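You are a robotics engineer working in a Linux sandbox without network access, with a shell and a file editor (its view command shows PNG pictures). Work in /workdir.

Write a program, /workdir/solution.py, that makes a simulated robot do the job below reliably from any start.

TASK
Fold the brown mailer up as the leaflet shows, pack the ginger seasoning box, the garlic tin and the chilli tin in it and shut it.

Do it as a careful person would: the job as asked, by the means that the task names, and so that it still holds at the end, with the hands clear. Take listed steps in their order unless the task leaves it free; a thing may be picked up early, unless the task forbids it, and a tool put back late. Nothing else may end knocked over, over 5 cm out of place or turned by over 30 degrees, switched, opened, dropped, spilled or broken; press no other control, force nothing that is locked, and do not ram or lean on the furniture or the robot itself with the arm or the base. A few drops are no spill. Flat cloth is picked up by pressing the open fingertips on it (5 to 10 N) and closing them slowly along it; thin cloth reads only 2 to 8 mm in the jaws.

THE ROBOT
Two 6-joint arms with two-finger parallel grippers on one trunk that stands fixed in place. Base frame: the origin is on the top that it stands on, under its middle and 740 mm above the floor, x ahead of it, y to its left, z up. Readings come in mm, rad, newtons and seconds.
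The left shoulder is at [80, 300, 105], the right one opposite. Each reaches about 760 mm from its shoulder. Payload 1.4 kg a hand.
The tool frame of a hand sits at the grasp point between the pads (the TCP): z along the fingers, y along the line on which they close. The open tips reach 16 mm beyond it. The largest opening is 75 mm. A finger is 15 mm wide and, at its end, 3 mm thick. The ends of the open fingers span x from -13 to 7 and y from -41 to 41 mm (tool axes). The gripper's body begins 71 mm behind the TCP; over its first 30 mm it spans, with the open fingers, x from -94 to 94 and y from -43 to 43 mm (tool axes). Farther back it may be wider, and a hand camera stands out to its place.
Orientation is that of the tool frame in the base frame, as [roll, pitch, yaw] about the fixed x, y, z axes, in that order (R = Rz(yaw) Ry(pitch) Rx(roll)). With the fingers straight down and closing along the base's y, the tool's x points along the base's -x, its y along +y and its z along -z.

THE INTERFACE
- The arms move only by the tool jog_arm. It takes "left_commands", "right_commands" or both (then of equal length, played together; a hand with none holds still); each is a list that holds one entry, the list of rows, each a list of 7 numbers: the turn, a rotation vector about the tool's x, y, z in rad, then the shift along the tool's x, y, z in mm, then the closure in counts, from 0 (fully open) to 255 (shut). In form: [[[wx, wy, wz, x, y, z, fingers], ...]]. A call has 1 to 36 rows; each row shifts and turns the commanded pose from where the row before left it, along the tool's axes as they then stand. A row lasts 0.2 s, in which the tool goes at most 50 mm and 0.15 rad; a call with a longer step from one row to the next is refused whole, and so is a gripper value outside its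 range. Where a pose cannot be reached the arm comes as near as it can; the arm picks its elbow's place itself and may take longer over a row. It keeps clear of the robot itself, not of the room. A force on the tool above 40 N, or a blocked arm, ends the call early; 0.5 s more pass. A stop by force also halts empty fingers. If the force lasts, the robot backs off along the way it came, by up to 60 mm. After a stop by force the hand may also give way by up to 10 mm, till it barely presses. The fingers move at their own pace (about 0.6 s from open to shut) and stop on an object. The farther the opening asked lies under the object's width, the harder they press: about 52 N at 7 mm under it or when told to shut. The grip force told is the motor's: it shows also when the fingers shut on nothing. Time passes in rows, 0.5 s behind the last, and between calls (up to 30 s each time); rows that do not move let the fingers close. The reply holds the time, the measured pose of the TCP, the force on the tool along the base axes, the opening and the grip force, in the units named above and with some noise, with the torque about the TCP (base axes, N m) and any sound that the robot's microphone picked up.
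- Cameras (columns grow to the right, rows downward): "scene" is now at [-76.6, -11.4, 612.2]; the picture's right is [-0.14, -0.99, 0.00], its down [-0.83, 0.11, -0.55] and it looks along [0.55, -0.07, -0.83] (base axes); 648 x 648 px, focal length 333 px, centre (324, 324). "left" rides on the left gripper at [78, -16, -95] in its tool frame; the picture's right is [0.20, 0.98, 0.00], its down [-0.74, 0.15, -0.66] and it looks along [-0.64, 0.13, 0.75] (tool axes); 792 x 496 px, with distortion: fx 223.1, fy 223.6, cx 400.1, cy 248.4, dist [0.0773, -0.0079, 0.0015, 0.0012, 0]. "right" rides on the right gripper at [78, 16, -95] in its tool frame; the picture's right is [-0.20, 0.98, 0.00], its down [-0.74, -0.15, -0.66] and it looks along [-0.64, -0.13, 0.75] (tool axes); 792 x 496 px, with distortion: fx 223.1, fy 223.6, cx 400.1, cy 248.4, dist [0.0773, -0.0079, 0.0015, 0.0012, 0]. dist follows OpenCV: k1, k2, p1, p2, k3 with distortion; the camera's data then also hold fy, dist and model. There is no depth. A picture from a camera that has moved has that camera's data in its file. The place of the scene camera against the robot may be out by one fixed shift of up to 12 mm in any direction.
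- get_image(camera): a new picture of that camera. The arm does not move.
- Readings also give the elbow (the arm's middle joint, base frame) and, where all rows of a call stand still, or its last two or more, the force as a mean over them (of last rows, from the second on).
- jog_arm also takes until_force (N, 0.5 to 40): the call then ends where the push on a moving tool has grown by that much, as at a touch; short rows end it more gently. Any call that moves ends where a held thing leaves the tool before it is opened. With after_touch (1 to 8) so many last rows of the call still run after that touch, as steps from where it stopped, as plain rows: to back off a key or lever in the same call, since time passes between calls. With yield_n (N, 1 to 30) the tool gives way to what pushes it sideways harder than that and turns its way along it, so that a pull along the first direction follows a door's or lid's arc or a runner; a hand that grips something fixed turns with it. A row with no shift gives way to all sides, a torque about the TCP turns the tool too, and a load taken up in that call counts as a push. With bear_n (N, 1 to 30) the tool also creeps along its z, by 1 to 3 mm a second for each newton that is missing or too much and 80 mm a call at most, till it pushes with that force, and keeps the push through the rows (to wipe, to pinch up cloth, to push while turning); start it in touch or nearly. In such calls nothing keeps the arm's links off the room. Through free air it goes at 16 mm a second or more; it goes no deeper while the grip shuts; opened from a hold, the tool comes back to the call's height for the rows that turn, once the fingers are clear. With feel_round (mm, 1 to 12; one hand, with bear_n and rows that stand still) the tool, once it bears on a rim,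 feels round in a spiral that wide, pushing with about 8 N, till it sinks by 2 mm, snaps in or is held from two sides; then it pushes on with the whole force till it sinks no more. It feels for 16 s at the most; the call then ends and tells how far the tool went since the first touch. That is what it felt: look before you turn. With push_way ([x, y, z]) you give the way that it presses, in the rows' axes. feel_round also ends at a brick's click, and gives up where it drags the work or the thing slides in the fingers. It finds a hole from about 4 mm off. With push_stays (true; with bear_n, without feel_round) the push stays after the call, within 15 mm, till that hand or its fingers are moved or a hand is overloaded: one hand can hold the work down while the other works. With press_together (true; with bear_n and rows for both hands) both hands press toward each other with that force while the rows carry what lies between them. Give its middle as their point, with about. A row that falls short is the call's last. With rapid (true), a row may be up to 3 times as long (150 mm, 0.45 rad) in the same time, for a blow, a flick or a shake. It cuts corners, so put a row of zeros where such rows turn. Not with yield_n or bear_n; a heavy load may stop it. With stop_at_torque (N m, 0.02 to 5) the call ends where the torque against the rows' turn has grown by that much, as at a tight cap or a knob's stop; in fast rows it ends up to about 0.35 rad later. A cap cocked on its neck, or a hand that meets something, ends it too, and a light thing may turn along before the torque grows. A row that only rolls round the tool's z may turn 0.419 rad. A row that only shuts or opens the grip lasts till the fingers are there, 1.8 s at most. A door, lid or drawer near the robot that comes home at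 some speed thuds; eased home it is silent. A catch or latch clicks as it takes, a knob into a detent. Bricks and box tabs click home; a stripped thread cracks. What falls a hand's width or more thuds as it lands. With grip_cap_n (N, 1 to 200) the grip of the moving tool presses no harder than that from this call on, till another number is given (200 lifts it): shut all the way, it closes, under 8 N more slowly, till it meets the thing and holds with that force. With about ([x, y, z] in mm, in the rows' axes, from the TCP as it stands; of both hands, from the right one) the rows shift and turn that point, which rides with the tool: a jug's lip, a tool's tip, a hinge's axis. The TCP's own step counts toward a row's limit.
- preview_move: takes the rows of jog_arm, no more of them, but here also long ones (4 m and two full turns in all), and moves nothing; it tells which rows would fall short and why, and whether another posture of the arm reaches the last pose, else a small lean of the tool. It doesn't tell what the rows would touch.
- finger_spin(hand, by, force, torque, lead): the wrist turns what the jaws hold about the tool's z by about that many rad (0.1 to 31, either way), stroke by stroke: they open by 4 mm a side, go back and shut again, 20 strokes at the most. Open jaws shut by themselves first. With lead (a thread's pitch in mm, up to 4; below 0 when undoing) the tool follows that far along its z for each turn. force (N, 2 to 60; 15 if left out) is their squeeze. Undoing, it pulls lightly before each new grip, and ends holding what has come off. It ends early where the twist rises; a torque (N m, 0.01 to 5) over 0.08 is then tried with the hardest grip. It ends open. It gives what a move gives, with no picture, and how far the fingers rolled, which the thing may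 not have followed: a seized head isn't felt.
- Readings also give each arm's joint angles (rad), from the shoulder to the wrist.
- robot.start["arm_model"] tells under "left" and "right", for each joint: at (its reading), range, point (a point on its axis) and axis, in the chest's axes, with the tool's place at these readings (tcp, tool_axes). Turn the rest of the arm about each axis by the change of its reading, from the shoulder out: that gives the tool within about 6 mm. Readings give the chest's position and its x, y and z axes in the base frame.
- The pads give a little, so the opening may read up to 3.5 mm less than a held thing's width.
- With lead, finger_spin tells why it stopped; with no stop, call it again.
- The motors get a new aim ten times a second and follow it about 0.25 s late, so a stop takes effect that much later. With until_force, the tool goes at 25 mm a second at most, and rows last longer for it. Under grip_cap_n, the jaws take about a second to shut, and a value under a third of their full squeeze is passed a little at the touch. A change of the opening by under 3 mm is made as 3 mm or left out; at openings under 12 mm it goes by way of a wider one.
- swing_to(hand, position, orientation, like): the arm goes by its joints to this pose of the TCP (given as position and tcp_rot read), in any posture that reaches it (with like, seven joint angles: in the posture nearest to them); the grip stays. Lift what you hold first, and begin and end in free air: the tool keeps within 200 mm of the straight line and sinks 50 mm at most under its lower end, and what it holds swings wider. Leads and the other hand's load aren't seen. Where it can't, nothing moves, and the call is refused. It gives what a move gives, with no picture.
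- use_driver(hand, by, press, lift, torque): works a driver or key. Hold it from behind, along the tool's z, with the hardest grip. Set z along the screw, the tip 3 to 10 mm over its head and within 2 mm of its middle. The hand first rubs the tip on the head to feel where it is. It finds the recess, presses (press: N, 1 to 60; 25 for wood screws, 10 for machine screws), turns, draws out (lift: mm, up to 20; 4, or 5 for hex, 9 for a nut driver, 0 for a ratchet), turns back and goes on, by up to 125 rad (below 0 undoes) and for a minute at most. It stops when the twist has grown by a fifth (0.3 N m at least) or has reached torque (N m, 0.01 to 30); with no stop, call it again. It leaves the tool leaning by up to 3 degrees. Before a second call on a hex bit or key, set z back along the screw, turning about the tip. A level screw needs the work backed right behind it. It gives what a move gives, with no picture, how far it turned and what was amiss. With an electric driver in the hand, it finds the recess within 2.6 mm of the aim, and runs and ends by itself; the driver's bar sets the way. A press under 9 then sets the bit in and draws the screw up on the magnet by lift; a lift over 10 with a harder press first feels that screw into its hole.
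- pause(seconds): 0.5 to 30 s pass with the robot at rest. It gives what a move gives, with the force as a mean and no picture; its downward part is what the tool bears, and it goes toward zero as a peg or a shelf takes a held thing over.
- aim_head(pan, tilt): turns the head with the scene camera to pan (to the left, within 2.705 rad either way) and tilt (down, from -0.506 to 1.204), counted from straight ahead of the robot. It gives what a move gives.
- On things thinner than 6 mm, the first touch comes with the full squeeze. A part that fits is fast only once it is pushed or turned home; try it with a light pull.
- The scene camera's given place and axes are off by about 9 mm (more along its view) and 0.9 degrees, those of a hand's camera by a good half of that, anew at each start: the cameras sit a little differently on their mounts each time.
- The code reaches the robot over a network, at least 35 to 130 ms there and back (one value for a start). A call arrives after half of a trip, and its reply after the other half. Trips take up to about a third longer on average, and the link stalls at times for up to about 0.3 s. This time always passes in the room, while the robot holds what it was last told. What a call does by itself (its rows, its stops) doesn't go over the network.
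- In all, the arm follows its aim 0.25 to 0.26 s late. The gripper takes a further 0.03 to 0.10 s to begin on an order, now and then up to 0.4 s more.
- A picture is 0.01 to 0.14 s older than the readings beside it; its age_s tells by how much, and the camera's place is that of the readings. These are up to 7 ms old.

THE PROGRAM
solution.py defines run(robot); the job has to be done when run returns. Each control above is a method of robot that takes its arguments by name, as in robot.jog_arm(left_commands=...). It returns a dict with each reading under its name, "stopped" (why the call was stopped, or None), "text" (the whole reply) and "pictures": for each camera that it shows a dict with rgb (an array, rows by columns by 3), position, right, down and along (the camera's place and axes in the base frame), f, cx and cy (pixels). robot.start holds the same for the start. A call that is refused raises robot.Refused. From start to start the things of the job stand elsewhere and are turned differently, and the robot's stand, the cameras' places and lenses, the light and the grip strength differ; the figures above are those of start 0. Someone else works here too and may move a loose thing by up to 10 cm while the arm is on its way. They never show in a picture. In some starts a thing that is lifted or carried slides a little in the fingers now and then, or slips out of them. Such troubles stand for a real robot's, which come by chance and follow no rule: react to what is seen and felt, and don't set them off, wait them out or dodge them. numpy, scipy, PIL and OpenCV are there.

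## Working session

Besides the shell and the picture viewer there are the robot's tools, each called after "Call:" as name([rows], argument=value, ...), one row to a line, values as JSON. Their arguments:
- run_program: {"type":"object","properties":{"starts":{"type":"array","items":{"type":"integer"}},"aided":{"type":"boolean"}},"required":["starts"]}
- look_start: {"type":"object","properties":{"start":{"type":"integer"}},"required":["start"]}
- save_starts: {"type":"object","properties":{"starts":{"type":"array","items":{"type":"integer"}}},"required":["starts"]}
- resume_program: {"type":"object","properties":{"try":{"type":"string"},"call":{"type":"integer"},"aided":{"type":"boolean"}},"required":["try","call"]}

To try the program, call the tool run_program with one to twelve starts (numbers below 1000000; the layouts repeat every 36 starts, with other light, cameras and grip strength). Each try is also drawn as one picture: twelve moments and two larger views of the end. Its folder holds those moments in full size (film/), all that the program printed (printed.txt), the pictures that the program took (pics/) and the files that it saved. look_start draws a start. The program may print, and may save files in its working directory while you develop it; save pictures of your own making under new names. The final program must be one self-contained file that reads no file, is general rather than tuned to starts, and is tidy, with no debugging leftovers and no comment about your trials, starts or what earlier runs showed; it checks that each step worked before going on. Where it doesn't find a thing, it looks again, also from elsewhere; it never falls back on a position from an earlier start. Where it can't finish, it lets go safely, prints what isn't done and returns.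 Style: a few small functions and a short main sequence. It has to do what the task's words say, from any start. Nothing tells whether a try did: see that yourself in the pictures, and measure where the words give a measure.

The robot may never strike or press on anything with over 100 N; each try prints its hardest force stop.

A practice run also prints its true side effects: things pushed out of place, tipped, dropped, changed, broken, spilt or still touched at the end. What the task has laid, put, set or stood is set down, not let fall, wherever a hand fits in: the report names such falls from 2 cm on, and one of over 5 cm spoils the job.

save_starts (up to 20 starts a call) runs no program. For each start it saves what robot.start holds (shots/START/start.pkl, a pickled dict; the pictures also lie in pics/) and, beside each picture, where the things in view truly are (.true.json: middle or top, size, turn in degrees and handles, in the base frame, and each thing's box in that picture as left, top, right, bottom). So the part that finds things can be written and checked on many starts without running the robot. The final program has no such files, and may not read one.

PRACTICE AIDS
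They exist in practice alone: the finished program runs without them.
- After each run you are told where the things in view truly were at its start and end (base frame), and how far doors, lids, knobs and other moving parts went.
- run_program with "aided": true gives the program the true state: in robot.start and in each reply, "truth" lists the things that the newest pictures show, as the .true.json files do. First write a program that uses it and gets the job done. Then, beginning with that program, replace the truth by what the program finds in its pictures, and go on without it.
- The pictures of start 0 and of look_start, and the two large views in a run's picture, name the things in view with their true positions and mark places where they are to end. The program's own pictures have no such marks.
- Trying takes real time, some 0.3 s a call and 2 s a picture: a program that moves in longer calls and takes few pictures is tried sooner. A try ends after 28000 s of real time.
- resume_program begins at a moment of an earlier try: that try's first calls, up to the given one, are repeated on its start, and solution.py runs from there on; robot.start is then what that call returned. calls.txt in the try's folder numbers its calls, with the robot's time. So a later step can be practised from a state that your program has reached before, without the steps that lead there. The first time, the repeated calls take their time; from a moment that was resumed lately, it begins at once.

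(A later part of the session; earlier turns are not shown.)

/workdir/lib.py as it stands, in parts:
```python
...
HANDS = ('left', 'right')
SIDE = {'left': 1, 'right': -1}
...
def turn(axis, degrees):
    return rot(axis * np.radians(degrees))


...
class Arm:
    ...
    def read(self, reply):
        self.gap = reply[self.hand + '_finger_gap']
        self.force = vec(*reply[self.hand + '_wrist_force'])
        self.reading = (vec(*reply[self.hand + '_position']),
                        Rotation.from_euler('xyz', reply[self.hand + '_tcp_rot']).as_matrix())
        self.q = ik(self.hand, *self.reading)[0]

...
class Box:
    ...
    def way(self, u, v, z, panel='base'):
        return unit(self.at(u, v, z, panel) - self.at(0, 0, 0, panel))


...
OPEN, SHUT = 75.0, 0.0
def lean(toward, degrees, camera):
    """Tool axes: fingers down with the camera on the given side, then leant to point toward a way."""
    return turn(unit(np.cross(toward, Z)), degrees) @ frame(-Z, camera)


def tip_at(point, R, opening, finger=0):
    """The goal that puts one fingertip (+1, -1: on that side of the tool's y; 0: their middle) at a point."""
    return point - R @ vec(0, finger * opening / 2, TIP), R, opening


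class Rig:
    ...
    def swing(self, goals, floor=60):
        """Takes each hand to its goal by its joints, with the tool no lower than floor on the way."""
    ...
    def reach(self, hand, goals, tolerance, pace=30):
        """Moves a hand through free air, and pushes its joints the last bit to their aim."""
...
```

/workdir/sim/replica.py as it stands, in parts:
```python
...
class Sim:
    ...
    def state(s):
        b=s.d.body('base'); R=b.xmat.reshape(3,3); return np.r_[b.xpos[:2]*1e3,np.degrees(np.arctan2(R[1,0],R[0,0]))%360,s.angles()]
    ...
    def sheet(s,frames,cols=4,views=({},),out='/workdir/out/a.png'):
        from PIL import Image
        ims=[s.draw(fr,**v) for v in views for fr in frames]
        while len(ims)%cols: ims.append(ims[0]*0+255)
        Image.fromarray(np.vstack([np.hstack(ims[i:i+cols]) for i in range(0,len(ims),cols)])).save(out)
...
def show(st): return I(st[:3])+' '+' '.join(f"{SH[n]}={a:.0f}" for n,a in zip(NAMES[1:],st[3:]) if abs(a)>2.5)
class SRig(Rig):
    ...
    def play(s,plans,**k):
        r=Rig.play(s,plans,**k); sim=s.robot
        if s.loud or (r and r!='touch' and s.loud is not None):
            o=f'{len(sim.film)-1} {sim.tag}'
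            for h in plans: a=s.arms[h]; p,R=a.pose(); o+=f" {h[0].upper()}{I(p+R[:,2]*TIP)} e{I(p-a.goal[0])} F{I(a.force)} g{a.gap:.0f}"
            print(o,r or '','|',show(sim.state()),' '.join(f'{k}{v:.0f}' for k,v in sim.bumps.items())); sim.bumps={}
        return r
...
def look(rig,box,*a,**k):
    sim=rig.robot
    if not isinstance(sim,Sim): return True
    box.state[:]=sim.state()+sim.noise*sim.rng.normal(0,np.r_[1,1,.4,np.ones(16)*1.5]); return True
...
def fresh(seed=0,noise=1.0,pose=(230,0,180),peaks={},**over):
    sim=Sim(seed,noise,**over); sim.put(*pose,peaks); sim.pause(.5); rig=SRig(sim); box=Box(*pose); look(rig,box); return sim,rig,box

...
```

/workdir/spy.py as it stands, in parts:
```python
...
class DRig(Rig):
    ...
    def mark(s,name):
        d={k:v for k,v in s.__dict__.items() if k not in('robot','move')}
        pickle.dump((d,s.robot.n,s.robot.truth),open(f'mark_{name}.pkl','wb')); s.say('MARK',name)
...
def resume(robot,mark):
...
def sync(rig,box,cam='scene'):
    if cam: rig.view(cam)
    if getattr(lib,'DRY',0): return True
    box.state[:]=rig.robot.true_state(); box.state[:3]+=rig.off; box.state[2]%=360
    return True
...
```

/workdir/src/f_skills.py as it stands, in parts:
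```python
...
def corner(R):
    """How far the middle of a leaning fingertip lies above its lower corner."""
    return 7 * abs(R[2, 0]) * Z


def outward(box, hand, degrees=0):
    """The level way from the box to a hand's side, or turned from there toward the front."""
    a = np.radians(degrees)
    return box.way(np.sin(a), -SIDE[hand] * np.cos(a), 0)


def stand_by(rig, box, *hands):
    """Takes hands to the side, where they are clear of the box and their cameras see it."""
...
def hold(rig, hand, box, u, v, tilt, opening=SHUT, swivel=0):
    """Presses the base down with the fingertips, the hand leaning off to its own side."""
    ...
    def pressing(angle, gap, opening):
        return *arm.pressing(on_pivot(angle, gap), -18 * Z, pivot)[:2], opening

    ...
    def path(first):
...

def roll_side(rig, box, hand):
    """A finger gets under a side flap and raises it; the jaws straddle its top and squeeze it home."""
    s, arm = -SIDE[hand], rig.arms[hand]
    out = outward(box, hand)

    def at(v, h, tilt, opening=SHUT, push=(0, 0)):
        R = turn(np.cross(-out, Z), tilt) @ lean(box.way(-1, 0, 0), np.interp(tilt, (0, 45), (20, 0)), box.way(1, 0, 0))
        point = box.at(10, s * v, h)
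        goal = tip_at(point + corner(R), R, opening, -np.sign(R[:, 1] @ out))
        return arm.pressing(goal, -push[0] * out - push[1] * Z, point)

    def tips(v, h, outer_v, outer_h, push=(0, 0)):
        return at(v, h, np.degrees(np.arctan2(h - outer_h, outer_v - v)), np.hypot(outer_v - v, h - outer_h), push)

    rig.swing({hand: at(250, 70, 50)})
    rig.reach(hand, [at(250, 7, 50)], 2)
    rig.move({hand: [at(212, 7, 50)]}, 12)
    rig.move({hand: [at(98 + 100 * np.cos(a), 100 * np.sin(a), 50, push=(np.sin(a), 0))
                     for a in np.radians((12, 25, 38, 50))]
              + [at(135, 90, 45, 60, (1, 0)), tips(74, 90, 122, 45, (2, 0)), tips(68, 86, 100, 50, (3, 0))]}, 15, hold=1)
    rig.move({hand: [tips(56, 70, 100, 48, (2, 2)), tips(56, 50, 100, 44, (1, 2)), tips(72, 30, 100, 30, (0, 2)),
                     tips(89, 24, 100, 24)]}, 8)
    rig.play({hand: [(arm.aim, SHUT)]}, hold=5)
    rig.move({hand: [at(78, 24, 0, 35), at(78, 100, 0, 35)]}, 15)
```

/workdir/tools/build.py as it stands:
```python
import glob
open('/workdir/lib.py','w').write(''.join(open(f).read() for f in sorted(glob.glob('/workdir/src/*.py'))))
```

View /workdir/out/a.png

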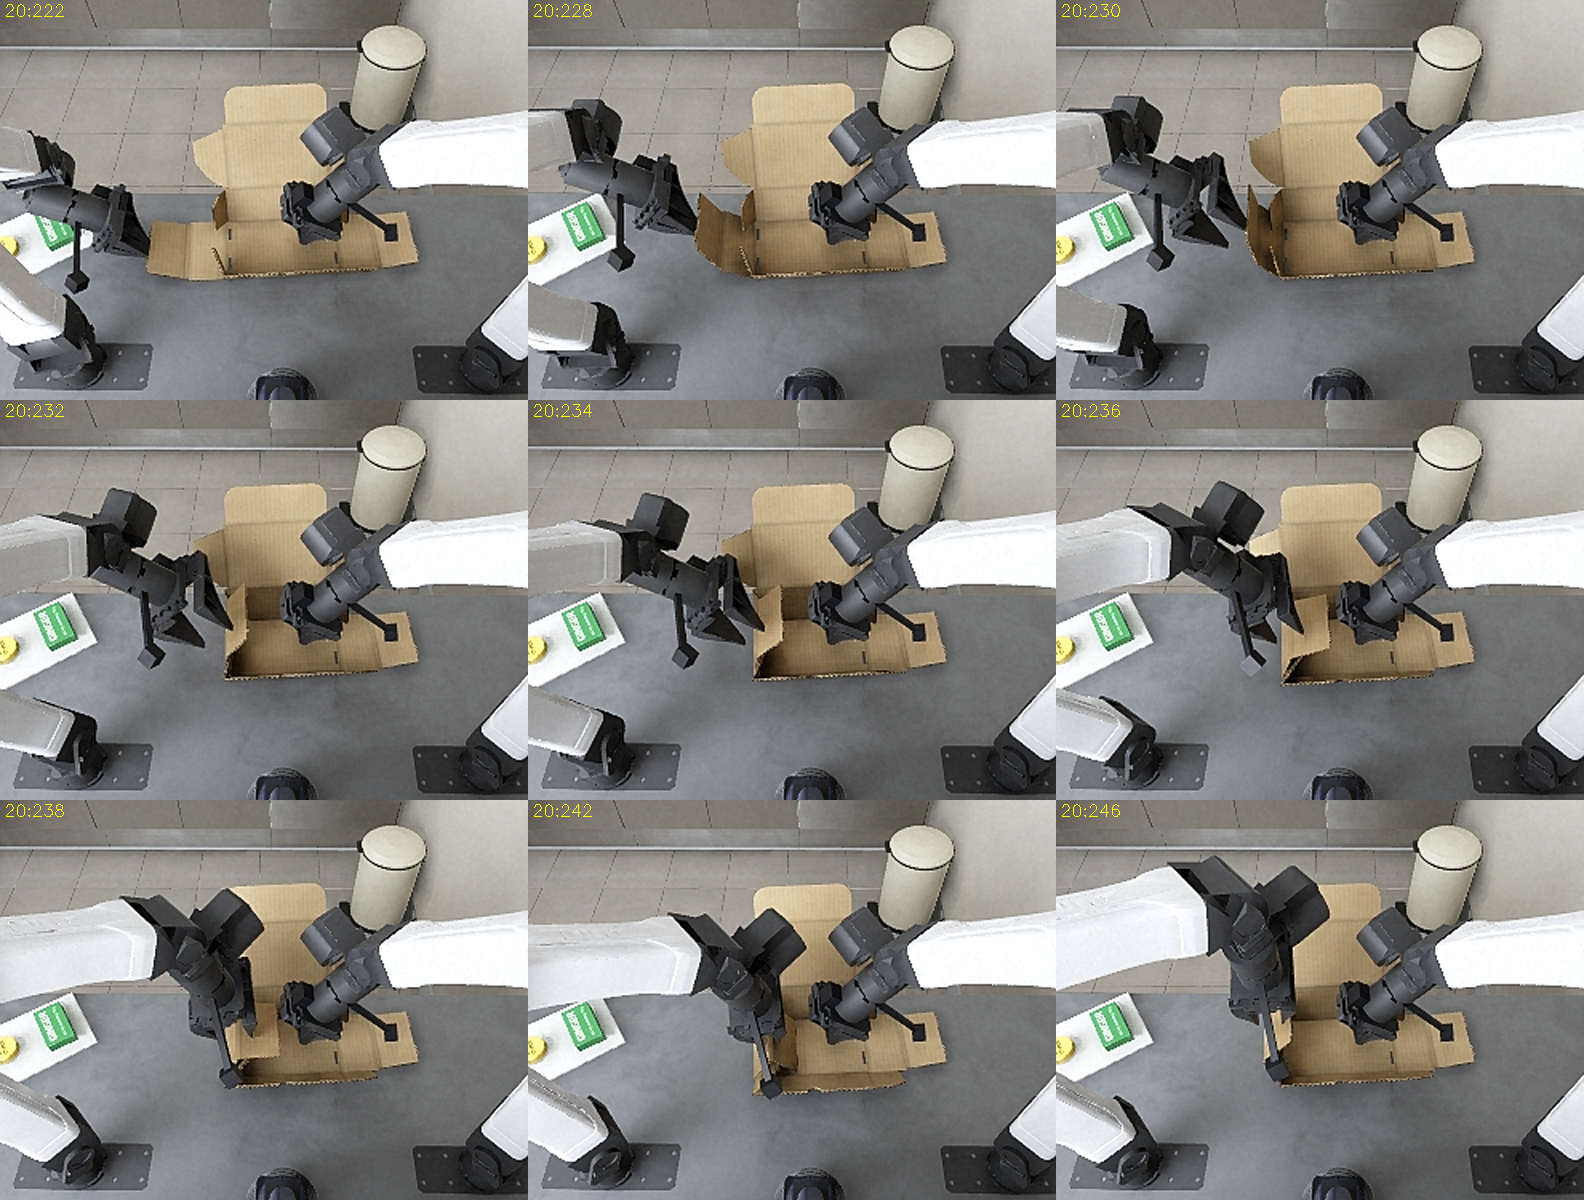

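```bash
cd /workdir; nproc; free -g | head -2
python3 - <<'E'
import re
s=open('src/f_skills.py').read()
i=s.index('def roll_side')
s=s[:i]+'''def roll_side(rig, box, hand):
    """A finger gets under a side flap and raises it; the jaws straddle its top and squeeze it home."""
    s, arm = -SIDE[hand], rig.arms[hand]
    out = outward(box, hand)

    def at(v, h, tilt, opening=SHUT, push=(0, 0)):
        R = turn(np.cross(-out, Z), tilt) @ lean(box.way(-1, 0, 0), np.interp(tilt, (0, 45), (20, 0)), box.way(1, 0, 0))
        point = box.at(10, s * v, h)
        goal = tip_at(point + corner(R), R, opening, -np.sign(R[:, 1] @ out))
        return arm.pressing(goal, -push[0] * out - push[1] * Z, point)

    def astride(angle, radius, outer_v, outer_h, push=(0, 0)):
        v, h = 96 - radius * np.sin(np.radians(angle)), 65 + radius * np.cos(np.radians(angle))
        return at(v, h, np.degrees(np.arctan2(h - outer_h, outer_v - v)), np.hypot(outer_v - v, h - outer_h), push)

    rig.swing({hand: at(250, 70, 50)})
    rig.reach(hand, [at(250, 7, 50)], 2)
    rig.move({hand: [at(212, 7, 50)]}, 12)
    rig.move({hand: [at(98 + 100 * np.cos(a), 100 * np.sin(a), 50, push=(np.sin(a), 0))
                     for a in np.radians((12, 25, 38, 50))]
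              + [at(135, 102, 50, 66, (1, 0)), astride(10, 52, 128, 62, (1, 0)), astride(40, 52, 108, 54, (1, 0))]}, 15)
    rig.move({hand: [astride(65, 50, 104, 52, (1, 1)), astride(90, 46, 104, 48, (0, 1)), astride(115, 42, 104, 42, (0, 2)),
                     astride(145, 40, 103, 32, (0, 2)), astride(170, 41, 101, 24)]}, 8)
    rig.play({hand: [(arm.aim, SHUT)]}, hold=5)
    rig.move({hand: [at(78, 24, 0, 35), at(78, 100, 0, 35)]}, 15)
'''
open('src/f_skills.py','w').write(s)
E
python3 tools/build.py
cat > /tmp/t4.py <<'E'
import sys,time; sys.path.insert(0,'/workdir/sim')
from replica import *
from multiprocessing import Pool
def stepwise(rig):
    mv=SRig.move
    def move(paths,pace=30,**k):
        (h,gs),=paths.items()
        for x in gs: r=mv(rig,{h:[x]},pace,**k)
        return r
    rig.move=move
def one(a):
    F,B,E,mu,seed=a; seed=int(seed)
    P={'front':F,'back':B,'inner+':38,'inner-':38}; P.update({w+' ear'+s:E for w in('front','back') for s in '+-'})
    sim,rig,box=fresh(seed,float(seed>0),(271,0,180),P,edge=385,card=mu); rig.loud=None
    stand_by(rig,box,*HANDS); look(rig,box); g=hold(rig,'right',box,0,30,35); rig.loud=len(sys.argv)>1 or None; s0=show(sim.state()); n0=len(sim.film)
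    if len(sys.argv)>1: stepwise(rig)
    roll_side(rig,box,'left')
    if len(sys.argv)>1: sim.sheet(np.linspace(n0+40,len(sim.film)-1,16).astype(int),views=[dict(az=180,el=25,span=300,centre=(271,90,70))])
    st=sim.state(); return f"{a} {'LATCH' if sim.latched else 'no   '} F{sim.fmax:.0f} {s0[12:24]} -> {show(st)[:105]}"
if len(sys.argv)>1: print(one(tuple(map(float,sys.argv[1:6]))))
else:
    for r in Pool().map(one,[(F,B,135,mu,0) for F,B in((160,160),(147,147),(135,135),(132,112)) for mu in(.4,.8)]): print(r)
E
time python3 /tmp/t4.py 132 112 135 .5 0; python3 /tmp/t4.py
```

```text
2
               total        used        free      shared  buff/cache   available
Mem:               3           0           3           0           0           3
64  L(261,250,70) e(0,0,0) F(0,0,0) g0  | (271,-1,180) fr=67 ba=48 fe+=69 be+=69 in+=11 fe-=69 be-=69 in-=10 
72  L(261,250,7) e(0,0,0) F(0,0,0) g0  | (272,-1,179) fr=67 ba=47 fe+=69 be+=69 in+=11 fe-=69 be-=69 in-=10 
79  L(261,225,0) e(0,13,-6) F(0,20,10) g0  | (272,-1,179) fr=67 ba=46 fe+=69 be+=69 in+=11 fe-=69 be-=69 in-=8 
84  L(261,225,0) e(0,27,-19) F(-1,26,8) g0  | (272,-3,179) fr=67 ba=45 fe+=69 be+=69 in+=11 fe-=69 be-=69 in-=9 
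88  L(262,222,4) e(0,0,0) F(0,2,0) g0 force | (272,-5,179) fr=66 ba=44 fe+=69 be+=69 in+=10 fe-=69 be-=69 in-=11 
96  L(261,177,61) e(0,1,-1) F(0,1,1) g0  | (272,-6,179) fr=66 ba=44 fe+=69 be+=69 in+=10 fe-=69 be-=69 ou-=11 to-=29 in-=32 
101  L(261,162,77) e(0,1,-1) F(0,1,1) g0  | (272,-6,179) fr=66 ba=44 fe+=69 be+=69 in+=10 fe-=69 be-=69 ou-=22 to-=31 in-=33 
107  L(261,155,78) e(0,0,0) F(0,1,1) g65  | (272,-6,179) fr=66 ba=44 fe+=69 be+=69 in+=10 fe-=69 be-=69 ou-=40 to-=30 in-=33 
114  L(260,107,91) e(0,1,1) F(0,3,4) g67  | (272,-6,179) fr=63 ba=44 fe+=69 be+=69 in+=10 fe-=73 be-=69 ou-=59 to-=23 in-=15 
119  L(259,76,98) e(-2,-8,16) F(0,3,13) g67  | (272,-6,179) fr=61 ba=44 fe+=69 be+=69 in+=10 fe-=87 be-=88 ou-=84 to-=34 in-=8 
124  L(259,73,99) e(0,0,0) F(0,2,4) g66 force | (272,-6,179) fr=62 ba=45 fe+=69 be+=69 in+=10 fe-=88 be-=90 ou-=87 to-=28 in-=8 
153  L(260,52,84) e(0,0,0) F(-1,3,11) g56 force | (274,-5,179) fr=62 ba=49 fe+=69 be+=69 in+=10 fe-=112 be-=109 ou-=98 to-=51 in-=-3 
168  L(264,48,82) e(0,0,0) F(-2,4,14) g49 force | (276,-6,178) fr=62 ba=49 fe+=69 be+=69 in+=10 fe-=116 be-=112 ou-=99 to-=55 in-=-16 
178  L(266,48,82) e(0,0,0) F(-3,4,15) g45 force | (277,-6,178) fr=61 ba=48 fe+=69 be+=69 ou+=3 in+=10 fe-=116 be-=112 ou-=100 to-=55 in-=-22 
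187  L(267,49,81) e(0,0,0) F(-3,4,17) g42 force | (278,-6,177) fr=61 ba=47 fe+=69 be+=69 ou+=4 in+=10 fe-=117 be-=112 ou-=100 to-=56 in-=-28 
196  L(266,51,82) e(-1,2,1) F(-3,6,20) g37  | (278,-7,178) fr=61 ba=47 fe+=69 be+=69 ou+=5 in+=10 fe-=117 be-=112 ou-=101 to-=56 in-=-35 
202  L(268,51,83) e(0,0,0) F(-4,3,16) g37 force | (278,-8,177) fr=61 ba=45 fe+=69 be+=69 ou+=4 in+=10 fe-=116 be-=111 ou-=100 to-=56 in-=-34 
212  L(261,97,98) e(0,1,-4) F(0,1,1) g34  | (278,-7,178) fr=59 ba=44 fe+=69 be+=69 ou+=3 in+=10 fe-=75 be-=71 ou-=66 to-=32 
(132.0, 112.0, 135.0, 0.5, 0.0) no    F50 fr=67 ba=49  -> (278,-7,178) fr=59 ba=44 fe+=69 be+=69 ou+=3 in+=10 fe-=75 be-=71 ou-=66 to-=32
(160, 160, 135, 0.4, 0) no    F82 fr=84 ba=75  -> (272,-9,179) fr=81 ba=76 tu=16 fe+=69 be+=69 in+=10 fe-=69 be-=69 to-=4 in-=13
(160, 160, 135, 0.8, 0) no    F82 fr=84 ba=75  -> (272,-9,179) fr=81 ba=76 tu=16 fe+=69 be+=69 in+=10 fe-=69 be-=69 to-=4 in-=13
(147, 147, 135, 0.4, 0) no    F45 fr=76 ba=75  -> (275,-3,179) fr=64 ba=69 li=4 fe+=69 be+=69 ou+=5 in+=10 fe-=88 be-=103 ou-=86 to-=5 in-=101
(147, 147, 135, 0.8, 0) no    F45 fr=76 ba=75  -> (275,-4,179) fr=74 ba=70 li=5 fe+=69 be+=69 in+=10 fe-=120 be-=123 ou-=95 to-=7 in-=99
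(135, 135, 135, 0.4, 0) no    F40 fr=69 ba=66  -> (278,-2,178) fr=67 ba=63 fe+=69 be+=69 in+=10 fe-=113 be-=108 ou-=86 in-=105
(135, 135, 135, 0.8, 0) no    F42 fr=69 ba=66  -> (270,-5,179) fr=65 ba=58 li=3 fe+=69 be+=69 in+=10 fe-=97 be-=91 ou-=90 in-=113
(132, 112, 135, 0.4, 0) no    F63 fr=67 ba=49  -> (276,-5,178) fr=56 ba=46 li=3 fe+=69 be+=69 in+=9 fe-=111 be-=109 ou-=102 in-=88
(132, 112, 135, 0.8, 0) no    F40 fr=67 ba=49  -> (280,-3,177) fr=54 ba=39 li=-9 fe+=69 be+=69 in+=10 fe-=89 be-=89 ou-=89 to-=6 in-=118
real	0m10.312s
user	0m10.122s
sys	0m0.146s
```

```bash
cd /workdir; sed -i "s/'inner+':38,'inner-':38/'inner+':52,'inner-':52/; s/edge=385,card=mu)/edge=385,card=mu,pad=1.0)/" /tmp/t4.py; time python3 /tmp/t4.py 132 112 135 .5 0; python3 /tmp/t4.py
```

```text
64  L(261,250,70) e(0,0,0) F(0,0,0) g0  | (271,-1,180) fr=67 ba=48 fe+=69 be+=69 in+=19 fe-=69 be-=69 in-=19 
72  L(261,250,7) e(0,0,0) F(0,0,0) g0  | (272,-1,179) fr=67 ba=47 fe+=69 be+=69 in+=19 fe-=69 be-=69 in-=19 
79  L(261,213,7) e(0,1,0) F(0,1,0) g0  | (272,-1,179) fr=67 ba=47 fe+=69 be+=69 in+=19 fe-=69 be-=69 to-=4 in-=21 
84  L(261,196,20) e(0,1,-1) F(0,1,1) g0  | (272,-1,179) fr=67 ba=47 fe+=69 be+=69 in+=19 fe-=69 be-=69 to-=14 in-=28 
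89  L(261,189,42) e(0,0,-1) F(0,0,0) g0  | (272,-1,179) fr=67 ba=47 fe+=69 be+=69 in+=19 fe-=69 be-=69 ou-=13 to-=14 in-=27 
94  L(261,177,61) e(0,1,-1) F(0,1,0) g0  | (272,-1,179) fr=67 ba=47 fe+=69 be+=69 in+=19 fe-=69 be-=69 ou-=25 to-=14 in-=27 
99  L(261,162,77) e(0,1,-1) F(0,1,0) g0  | (272,-1,179) fr=67 ba=47 fe+=69 be+=69 in+=19 fe-=69 be-=69 ou-=35 to-=17 in-=28 
105  L(261,155,78) e(0,0,1) F(0,1,1) g65  | (272,-1,179) fr=67 ba=47 fe+=69 be+=69 in+=19 fe-=69 be-=69 ou-=48 to-=22 in-=33 
112  L(261,108,89) e(0,1,0) F(0,2,1) g67  | (272,-1,179) fr=62 ba=46 fe+=69 be+=69 in+=19 fe-=75 be-=71 ou-=63 to-=13 in-=21 
117  L(260,80,89) e(-1,-4,9) F(0,3,8) g67  | (272,-1,179) fr=61 ba=46 fe+=69 be+=69 in+=19 fe-=88 be-=88 ou-=87 to-=7 in-=19 
133  L(259,68,81) e(-2,-8,11) F(-1,2,13) g62  | (272,-1,180) fr=61 ba=47 fe+=69 be+=69 in+=19 fe-=100 be-=97 ou-=95 to-=4 in-=19 
149  L(262,64,72) e(1,-14,15) F(-2,3,23) g55  | (273,-2,179) fr=58 ba=46 fe+=69 be+=69 in+=19 fe-=104 be-=102 ou-=98 to-=11 in-=13 
155  L(263,63,72) e(0,0,0) F(-1,3,12) g51 force | (274,-2,179) fr=55 ba=46 fe+=69 be+=69 in+=19 fe-=106 be-=104 ou-=99 to-=11 in-=6 
169  L(265,64,66) e(0,0,0) F(-3,3,16) g34 force | (275,-3,178) fr=46 ba=40 fe+=69 be+=69 in+=19 fe-=113 be-=111 ou-=103 to-=41 in-=-40 
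177  L(264,64,63) e(0,0,0) F(-3,3,17) g17 force | (278,-6,178) fr=37 ba=33 li=-10 fe+=69 be+=69 ou+=3 in+=19 fe-=114 be-=113 ou-=109 to-=18 in-=-39 
183  L(260,73,64) e(0,0,0) F(-2,3,12) g2 force | (279,-7,178) fr=35 ba=32 li=-12 fe+=69 be+=69 ou+=3 in+=19 fe-=112 be-=111 ou-=108 to-=-19 in-=-9 
190  L(258,78,34) e(-2,-16,8) F(-8,1,26) g35  | (279,-8,178) fr=40 ba=33 li=-11 fe+=69 be+=69 ou+=4 in+=19 fe-=120 be-=113 ou-=110 to-=60 in-=-109 L_body:inner-33
199  L(261,94,99) e(0,-1,-3) F(0,0,0) g34  | (280,-7,178) fr=53 ba=34 li=-11 fe+=69 be+=69 ou+=3 in+=19 fe-=77 be-=73 ou-=71 to-=39 in-=-19 L_body:inner-20
(132.0, 112.0, 135.0, 0.5, 0.0) no    F44 fr=67 ba=49  -> (280,-7,178) fr=53 ba=34 li=-11 fe+=69 be+=69 ou+=3 in+=19 fe-=77 be-=73 ou-=71 to-=39 in-=-19
(160, 160, 135, 0.4, 0) no    F68 fr=84 ba=75  -> (271,2,180) fr=77 ba=74 li=5 tu=17 fe+=69 be+=69 in+=18 fe-=89 be-=89 ou-=89 to-=34 in-=107
(160, 160, 135, 0.8, 0) no    F39 fr=84 ba=75  -> (275,4,179) fr=70 ba=67 tu=17 fe+=69 be+=69 in+=18 fe-=78 be-=77 ou-=62 to-=24 in-=28
(147, 147, 135, 0.4, 0) no    F36 fr=76 ba=75  -> (273,0,179) fr=71 ba=68 fe+=69 be+=69 in+=18 fe-=71 be-=71 ou-=44 to-=21 in-=62
(147, 147, 135, 0.8, 0) no    F36 fr=76 ba=75  -> (273,0,180) fr=63 ba=63 li=3 fe+=69 be+=69 in+=18 fe-=73 be-=73 ou-=59 to-=19 in-=37
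(135, 135, 135, 0.4, 0) no    F43 fr=69 ba=66  -> (272,3,180) fr=64 ba=62 li=3 fe+=69 be+=69 ou+=5 in+=18 fe-=96 be-=85 ou-=81 in-=107
(135, 135, 135, 0.8, 0) no    F42 fr=69 ba=66  -> (273,0,180) fr=59 ba=58 fe+=69 be+=69 ou+=4 in+=19 fe-=73 be-=73 ou-=63 to-=13 in-=42
(132, 112, 135, 0.4, 0) no    F46 fr=67 ba=49  -> (272,-5,178) fr=56 ba=48 li=3 fe+=69 be+=69 in+=18 fe-=113 be-=109 ou-=103 in-=86
(132, 112, 135, 0.8, 0) no    F44 fr=67 ba=49  -> (273,-6,180) fr=56 ba=46 fe+=69 be+=69 ou+=3 in+=19 fe-=108 be-=104 ou-=100 in-=88
real	0m12.793s
user	0m12.733s
sys	0m0.137s
```

```bash
cd /workdir; sed -i "s/sim.sheet(np.linspace(n0+40,len(sim.film)-1,16).astype(int),views=\[dict(az=180,el=25,span=300,centre=(271,90,70))\])/sim.sheet(np.linspace(n0+55,len(sim.film)-1,12).astype(int),views=[dict(az=180,el=5,span=260,centre=(271,100,90))])/" /tmp/t4.py; python3 /tmp/t4.py 135 135 135 .5 0 | tail -13 | cut -c1-170
```

```text
99  L(261,162,77) e(0,1,-1) F(0,1,0) g0  | (272,-1,179) fr=69 ba=64 fe+=69 be+=69 in+=19 fe-=69 be-=69 ou-=35 to-=18 in-=28 
105  L(261,155,78) e(0,0,1) F(0,1,1) g65  | (272,-1,179) fr=69 ba=64 fe+=69 be+=69 in+=19 fe-=69 be-=69 ou-=48 to-=22 in-=33 
112  L(261,108,89) e(0,1,-1) F(0,2,1) g67  | (272,-1,179) fr=64 ba=61 fe+=69 be+=69 in+=19 fe-=76 be-=74 ou-=63 to-=13 in-=21 
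117  L(260,86,80) e(-1,2,-1) F(0,3,2) g68  | (272,-1,179) fr=62 ba=59 fe+=69 be+=69 in+=19 fe-=84 be-=83 ou-=79 to-=3 in-=16 
133  L(261,81,67) e(-1,4,-2) F(0,2,1) g63  | (272,-1,179) fr=62 ba=59 fe+=69 be+=69 in+=19 fe-=84 be-=84 ou-=79 in-=15 
149  L(260,84,56) e(0,5,-1) F(0,2,2) g56  | (272,-1,179) fr=62 ba=59 fe+=69 be+=69 in+=19 fe-=82 be-=81 ou-=76 to-=3 in-=16 L_body:inner-3
161  L(262,98,47) e(2,14,2) F(0,5,12) g46  | (272,-1,179) fr=62 ba=58 fe+=69 be+=69 in+=19 fe-=78 be-=77 ou-=68 to-=19 in-=19 L_body:inner-17
169  L(267,125,38) e(6,33,4) F(11,10,13) g30  | (273,-1,179) fr=61 ba=53 fe+=69 be+=69 in+=19 fe-=71 be-=71 ou-=50 to-=49 in-=12 L_body:inner-28
175  L(266,136,33) e(4,39,6) F(1,14,22) g15  | (272,-3,179) fr=62 ba=55 fe+=69 be+=69 in+=19 fe-=71 be-=71 ou-=42 to-=57 in-=7 L_body:inner-25
184  L(263,134,31) e(2,37,4) F(1,12,18) g12  | (271,-11,178) fr=63 ba=62 fe+=69 be+=69 in+=18 fe-=70 be-=70 ou-=34 to-=64 in-=8 
189  L(261,125,28) e(-1,28,1) F(1,8,7) g35  | (271,-13,179) fr=64 ba=61 fe+=69 be+=69 in+=18 fe-=89 be-=70 ou-=32 to-=57 in-=10 
197  L(262,100,83) e(0,0,0) F(0,1,1) g34 force | (271,-12,179) fr=62 ba=61 fe+=69 be+=69 in+=18 fe-=71 be-=71 ou-=57 to-=31 in-=18 
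(135.0, 135.0, 135.0, 0.5, 0.0) no    F43 fr=69 ba=66  -> (271,-12,179) fr=62 ba=61 fe+=69 be+=69 in+=18 fe-=71 be-=71 ou-=57 to-=31 in-=18
```

View /workdir/out/a.png

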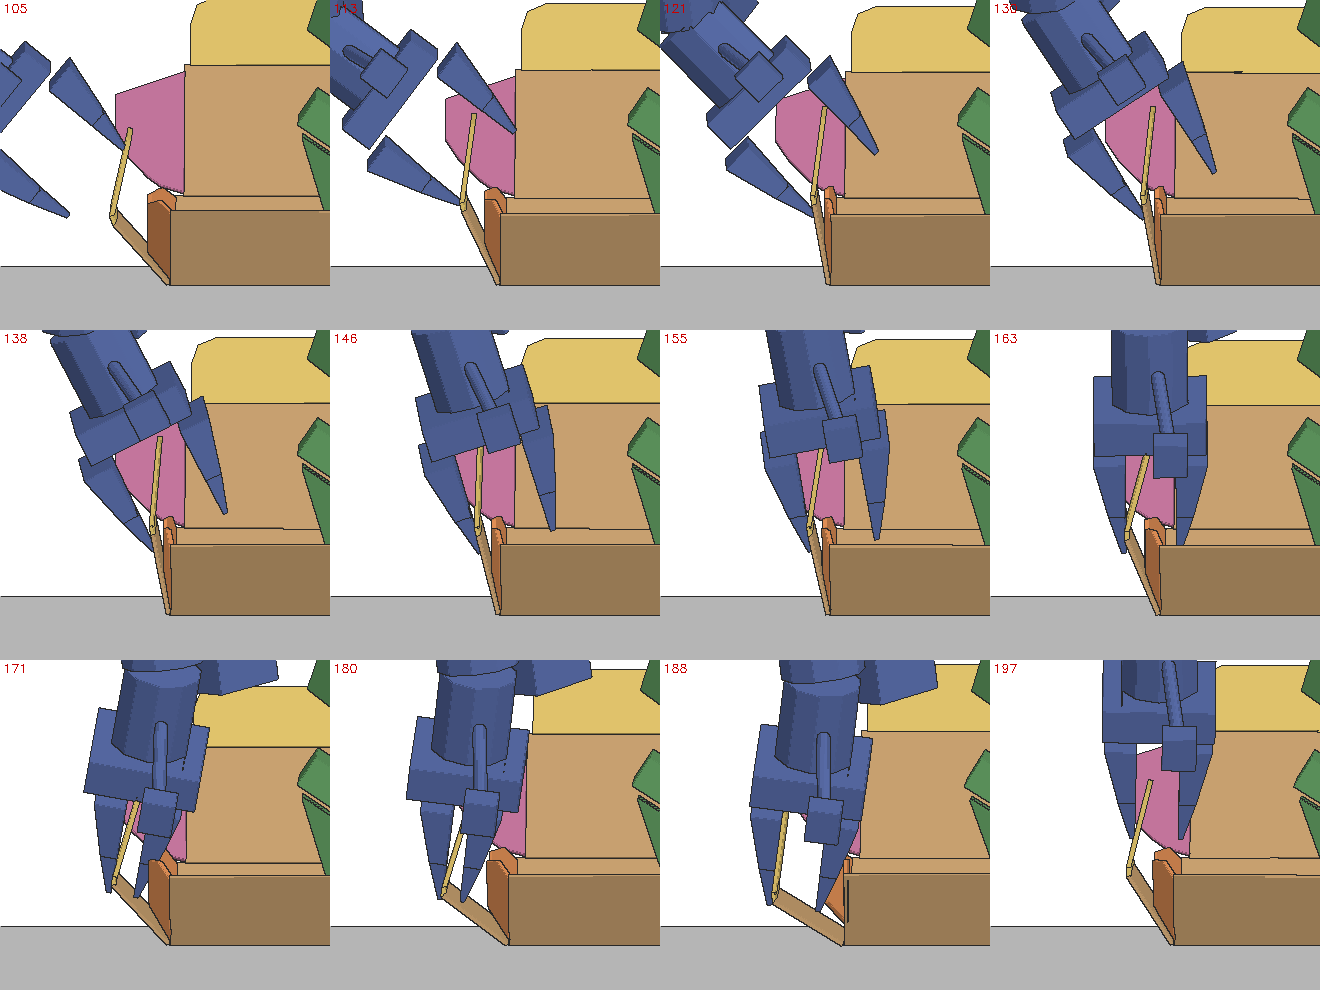

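```bash
cd /workdir; python3 - <<'E'
s=open('src/f_skills.py').read()
a=s.index("    rig.move({hand: [at(98 + 100 * np.cos(a)"); b=s.index("    rig.play({hand: [(arm.aim, SHUT)]}, hold=5)\n    rig.move({hand: [at(78, 24")
s=s[:a]+'''    rig.move({hand: [at(98 + 97 * np.cos(a), 97 * np.sin(a), 50, push=(np.sin(a), 0))
                     for a in np.radians((12, 25, 38, 50))]
              + [at(135, 88, 50, 50, (1, 0)), at(100, 94, 48, 56, (1, 0)), astride(35, 33, 108, 54, (1, 0))]}, 15)
    rig.move({hand: [astride(65, 31, 104, 50, (1, 1)), astride(90, 30, 104, 46, (0, 1)), astride(115, 31, 104, 42, (0, 2)),
                     astride(145, 34, 103, 34, (0, 2)), astride(170, 40, 101, 25)]}, 8)
'''+s[b:]
open('src/f_skills.py','w').write(s)
E
python3 tools/build.py;  python3 /tmp/t4.py 135 135 135 .5 0 | tail -13 | cut -c1-170; python3 /tmp/t4.py
```

```text
99  L(261,161,74) e(0,1,-1) F(0,1,0) g0  | (272,-1,179) fr=69 ba=65 fe+=69 be+=69 in+=19 fe-=69 be-=69 ou-=37 to-=16 in-=26 
104  L(261,150,71) e(0,0,1) F(0,1,1) g49  | (272,-1,179) fr=69 ba=65 fe+=69 be+=69 in+=19 fe-=69 be-=69 ou-=46 to-=25 in-=36 
110  L(261,118,74) e(0,1,0) F(0,1,1) g55  | (272,-1,179) fr=65 ba=62 fe+=69 be+=69 in+=19 fe-=75 be-=73 ou-=61 to-=33 in-=40 
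115  L(260,88,83) e(0,-4,9) F(0,2,7) g48  | (272,-1,179) fr=63 ba=60 fe+=69 be+=69 in+=19 fe-=88 be-=88 ou-=87 to-=18 in-=25 
128  L(260,84,66) e(-1,-1,3) F(0,1,3) g45  | (272,-1,180) fr=63 ba=60 fe+=69 be+=69 in+=19 fe-=88 be-=88 ou-=86 to-=34 in-=43 
141  L(260,85,57) e(0,-2,2) F(0,1,3) g42  | (272,-1,180) fr=63 ba=60 fe+=69 be+=69 in+=19 fe-=87 be-=87 ou-=85 to-=49 in-=54 
153  L(260,83,50) e(0,-5,4) F(-1,0,6) g37  | (273,-1,180) fr=63 ba=60 fe+=69 be+=69 in+=19 fe-=88 be-=89 ou-=88 to-=36 in-=84 
163  L(261,85,45) e(2,-6,9) F(-2,4,23) g27  | (272,-2,180) fr=63 ba=60 li=3 fe+=69 be+=69 in+=19 fe-=90 be-=90 ou-=89 to-=29 in-=107 
169  L(264,87,40) e(3,-8,13) F(-6,-8,36) g24  | (273,-1,179) fr=64 ba=60 li=3 fe+=69 be+=69 in+=18 fe-=90 be-=90 ou-=90 to-=26 in-=117 
174  L(265,86,44) e(0,0,0) F(-3,-3,15) g26 force | (272,-1,179) fr=64 ba=60 li=4 fe+=69 be+=69 in+=18 fe-=90 be-=90 ou-=90 to-=26 in-=115 
180  L(268,81,33) e(7,-14,7) F(-3,-5,24) g36  | (272,-1,179) fr=65 ba=60 li=3 fe+=69 be+=69 in+=18 fe-=90 be-=90 ou-=90 to-=23 in-=116 
186  L(265,81,52) e(0,0,0) F(1,7,-7) g36 force | (271,2,180) fr=65 ba=60 li=5 fe+=69 be+=69 ou+=5 in+=18 fe-=90 be-=90 ou-=90 to-=23 in-=112 
(135.0, 135.0, 135.0, 0.5, 0.0) no    F41 fr=69 ba=66  -> (271,2,180) fr=65 ba=60 li=5 fe+=69 be+=69 ou+=5 in+=18 fe-=90 be-=90 ou-=90 to-=23 in-=112
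(160, 160, 135, 0.4, 0) no    F38 fr=84 ba=75  -> (272,2,180) fr=76 ba=74 li=5 tu=17 fe+=69 be+=69 in+=19 fe-=72 be-=71 ou-=43 to-=22 in-=62
(160, 160, 135, 0.8, 0) no    F52 fr=84 ba=75  -> (273,4,180) fr=72 ba=69 li=3 tu=17 fe+=69 be+=69 in+=19 fe-=89 be-=89 ou-=89 to-=27 in-=105
(147, 147, 135, 0.4, 0) no    F45 fr=76 ba=75  -> (273,-1,179) fr=70 ba=68 li=4 fe+=69 be+=69 in+=19 fe-=89 be-=89 ou-=89 to-=25 in-=110
(147, 147, 135, 0.8, 0) no    F40 fr=76 ba=75  -> (274,0,179) fr=67 ba=65 fe+=69 be+=69 in+=19 fe-=71 be-=71 ou-=45 to-=22 in-=62
(135, 135, 135, 0.4, 0) no    F42 fr=69 ba=66  -> (274,0,179) fr=64 ba=61 fe+=69 be+=69 in+=18 fe-=71 be-=71 ou-=45 to-=21 in-=62
(135, 135, 135, 0.8, 0) no    F46 fr=69 ba=66  -> (271,-1,179) fr=65 ba=59 li=4 fe+=69 be+=69 in+=19 fe-=89 be-=89 ou-=89 to-=26 in-=109
(132, 112, 135, 0.4, 0) no    F45 fr=67 ba=49  -> (271,-3,179) fr=55 ba=47 li=3 fe+=69 be+=69 in+=18 fe-=109 be-=106 ou-=101 in-=89
(132, 112, 135, 0.8, 0) no    F43 fr=67 ba=49  -> (273,-12,179) fr=56 ba=45 fe+=69 be+=69 in+=17 fe-=107 be-=104 ou-=100 in-=88
```

```bash
cd /workdir; cat > solution.py <<'E'
import sys; sys.path.insert(0,'/workdir')
from spy import *
@guarded
def run(robot):
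    rig=resume(robot,f'/workdir/runs/027_start20/mark_held.pkl'); box=rig.box; rig.loud=False
    h='left'
    rig.tag='roll'; rig.loud=True; stepwise(rig,(9,11,12,13,14)); roll_side(rig,box,h); sync(rig,box); rig.mark('rolled')
E
python3 tools/dry.py 20
```

```text
dry time 29
```

Call:
resume_program(try="027_start20", call=215, aided=true)

```text
start 20: the program ran to its end; ended at 494 s after 27 calls; force stops 2, the hardest at 50 N; side effects: kit box is still touched; kit box left inner is still touched; picture: runs/028_start20/film.png
truly, at the start (base frame, mm): brown mailer middle [246.0, 115.0, 2.0], turned 105.0 degrees; ginger seasoning box middle [297.0, 403.0, 17.0], turned 33.0 degrees; brown mailer inside top [243.0, 114.0, 3.0], turned 105.0 degrees; garlic tin middle [248.0, 478.0, 17.0], turned 33.0 degrees; chilli tin middle [199.0, 553.0, 17.0], turned 33.0 degrees; brown mailer right front ear middle [300.0, 253.0, 2.0], turned to -0.0 degrees (shut 90.0, open 0.0); brown mailer front wall middle [331.0, 137.0, 2.0], turned to 0.0 degrees (shut 90.0, open 0.0); brown mailer right outer wall middle [213.0, 241.0, 2.0], turned to -0.0 degrees (shut 90.0, open 0.0); brown mailer right wall top middle [204.0, 274.0, 2.0], turned to 0.0 degrees (shut 90.0, open 0.0); brown mailer right inner wall middle [196.0, 307.0, 2.0], turned to 0.0 degrees (shut 90.0, open 0.0); white prep board middle [248.0, 478.0, 4.0], turned 33.0 degrees; brown mailer left inner wall middle [297.0, -78.0, 2.0], turned to 0.0 degrees (shut 90.0, open 0.0); brown mailer left wall top middle [288.0, -44.0, 2.0], turned to 0.0 degrees (shut 90.0, open 0.0); brown mailer left front ear middle [361.0, 21.0, 2.0], turned to -0.0 degrees (shut 90.0, open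 0.0); brown mailer right back ear middle [132.0, 209.0, 2.0], turned to 0.0 degrees (shut 90.0, open 0.0); brown mailer left outer wall middle [280.0, -11.0, 2.0], turned to -0.0 degrees (shut 90.0, open 0.0)
truly, at the end (base frame, mm): brown mailer middle [271.0, 1.0, 2.0], turned -86.0 degrees; ginger seasoning box middle [300.0, 404.0, 17.0], turned 34.0 degrees; brown mailer inside top [275.0, 1.0, 3.0], turned -86.0 degrees; garlic tin middle [250.0, 479.0, 17.0], turned 34.0 degrees; brown mailer left inner wall middle [265.0, 92.0, 85.0], turned to 57.0 degrees (shut 90.0, open 0.0); brown mailer left wall top middle [263.0, 118.0, 65.0], turned to 18.7 degrees (shut 90.0, open 0.0); brown mailer left front ear middle [210.0, 97.0, 40.0], turned to 78.1 degrees (shut 90.0, open 0.0); brown mailer left outer wall middle [264.0, 109.0, 32.0], turned to 72.4 degrees (shut 90.0, open 0.0); brown mailer right back ear middle [334.0, -99.0, 40.0], turned to 67.4 degrees (shut 90.0, open 0.0); brown mailer front wall middle [197.0, -4.0, 27.0], turned to 54.5 degrees (shut 90.0, open 0.0); brown mailer back wall middle [346.0, 6.0, 27.0], turned to 53.9 degrees (shut 90.0, open 0.0); brown mailer right outer wall middle [280.0, -129.0, 2.0], turned to 0.8 degrees (shut 90.0, open 0.0); brown mailer left back ear middle [318.0, 105.0, 40.0], turned to 78.0 degrees (shut 90.0, open 0.0); brown mailer right front ear middle [205.0, -124.0, 26.0], turned to -1.1 degrees (shut 90.0, open 0.0); brown mailer right wall top middle [283.0, -163.0, 2.0], turned to -0.4 degrees (shut 90.0, open 0.0); brown mailer left lid wing middle [389.0, 120.0, 97.0], turned to -0.6 degrees (shut 90.0, open 0.0)
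truly, parts that move: brown mailer right front ear turns from 90 (shut) to 0 (open) degrees: -0 at the start, -1.2 to -0 on the way, -1.1 at the end; brown mailer front wall turns from 90 (shut) to 0 (open) degrees: 0 at the start, 0 to 67.1 on the way, 54.5 at the end; brown mailer right outer wall turns from 90 (shut) to 0 (open) degrees: -0 at the start, -0 to 0.8 on the way, 0.8 at the end; brown mailer right wall top turns from 90 (shut) to 0 (open) degrees: 0 at the start, -0.4 to 0 on the way, -0.4 at the end; brown mailer right inner wall turns from 90 (shut) to 0 (open) degrees: 0 at the start, 0 to 10.3 on the way, 10.3 at the end; brown mailer left inner wall turns from 90 (shut) to 0 (open) degrees: 0 at the start, 0 to 88.6 on the way, 57 at the end; brown mailer left wall top turns from 90 (shut) to 0 (open) degrees: 0 at the start, -0.1 to 39.8 on the way, 18.7 at the end; brown mailer left front ear turns from 90 (shut) to 0 (open) degrees: -0 at the start, -0 to 132.8 on the way, 78.1 at the end
```

```bash
cd /workdir; cat runs/028_start20/log.txt | cut -c1-220 | tail -14; ls runs/028_start20/v
```

```text
#224 roll L(246,178,56) e(-2,5,-4) F(0,3,-1) g0  | T(271,1,2)184 fr=67 ba=55 be+=68 in+?10 fe-=69 be-=69 ou-=26 to-=9 in-=25
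#225 roll L(248,163,72) e(-1,5,-3) F(0,3,-2) g0  | T(271,1,2)184 fr=67 ba=55 be+=68 in+?10 fe-=69 be-=69 ou-=40 to-=8 in-=24
#226 roll L(247,154,67) e(-3,5,-2) F(0,2,1) g50  | T(271,1,2)184 fr=64 ba=55 be+=68 in+?10 fe-=73 be-=69 ou-=59 to-=7 in-=22
#227 roll L(250,122,72) e(-3,5,-2) F(-1,1,0) g56  | T(271,1,2)184 fr=63 ba=55 be+=68 in+?10 fe-=85 be-=83 ou-=80 to-=7 in-=21
#228 roll L(252,97,70) e(-3,7,-3) F(-1,2,0) g49  | T(271,1,2)184 fr=63 ba=55 be+=68 in+?10 fe-=99 be-=97 ou-=94 to-=6 in-=21
#230 roll L(254,86,67) e(-1,2,3) F(-3,1,4) g46  | T(271,2,2)184 fr=63 ba=55 be+=68 in+?10 fe-=111 be-=107 ou-=100 to-=14 in-=30
#231 roll L(256,83,61) e(1,-2,5) F(-1,0,5) g43  | T(271,2,2)184 fr=61 ba=55 be+=68 in+?10 fe-=111 be-=109 ou-=99 to-=40 in-=35
#233 roll L(255,77,58) e(1,-9,11) F(-3,3,16) g38  | T(271,2,2)184 fr=59 ba=57 be+=68 in+?10 fe-=120 be-=115 ou-=104 to-=28 in-=58
#235 roll L(254,74,54) e(0,-15,18) F(-7,9,37) g28  | T(271,2,2)184 fr=57 ba=58 be+=68 in+?10 fe-=121 be-=117 ou-=105 to-=28 in-=60
#237 roll L(255,73,59) e(1,-18,31) F(-1,2,10) g35 STOP stopped in row 2 (left hand): the force on the tool passed i | T(271,2,2)184 fr=57 ba=57 be+=68 in+?10 fe-=120 be-=117 ou-=104 to-=24 in-=65
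#239 roll L(255,74,62) e(0,1,3) F(-3,8,24) g14  | T(271,1,2)184 fr=57 ba=57 be+=67 in+?10 fe-=118 be-=116 ou-=104 to-=4 in-=89
#240 roll L(257,69,65) e(3,-21,38) F(-1,2,11) g18 STOP stopped in row 4 (left hand): the force on the tool passed i | T(271,1,2)184 fr=55 ba=54 be+=67 in+?10 fe-=133 be-=132 ou-=108 to-=20 in-=63
#241 roll L(252,96,97) e(-2,2,-6) F(0,2,-1) g35  | T(271,1,2)184 fr=54 ba=54 be+=67 in+?10 fe-=79 be-=79 ou-=73 to-=19 in-=57
#242 t=494 MARK rolled | T(271,1,2)184 fr=54 ba=54 be+=67 in+?10 fe-=78 be-=78 ou-=73 to-=19 in-=57
0229.pkl
0232.pkl
0234.pkl
0236.pkl
0238.pkl
0242.pkl
```

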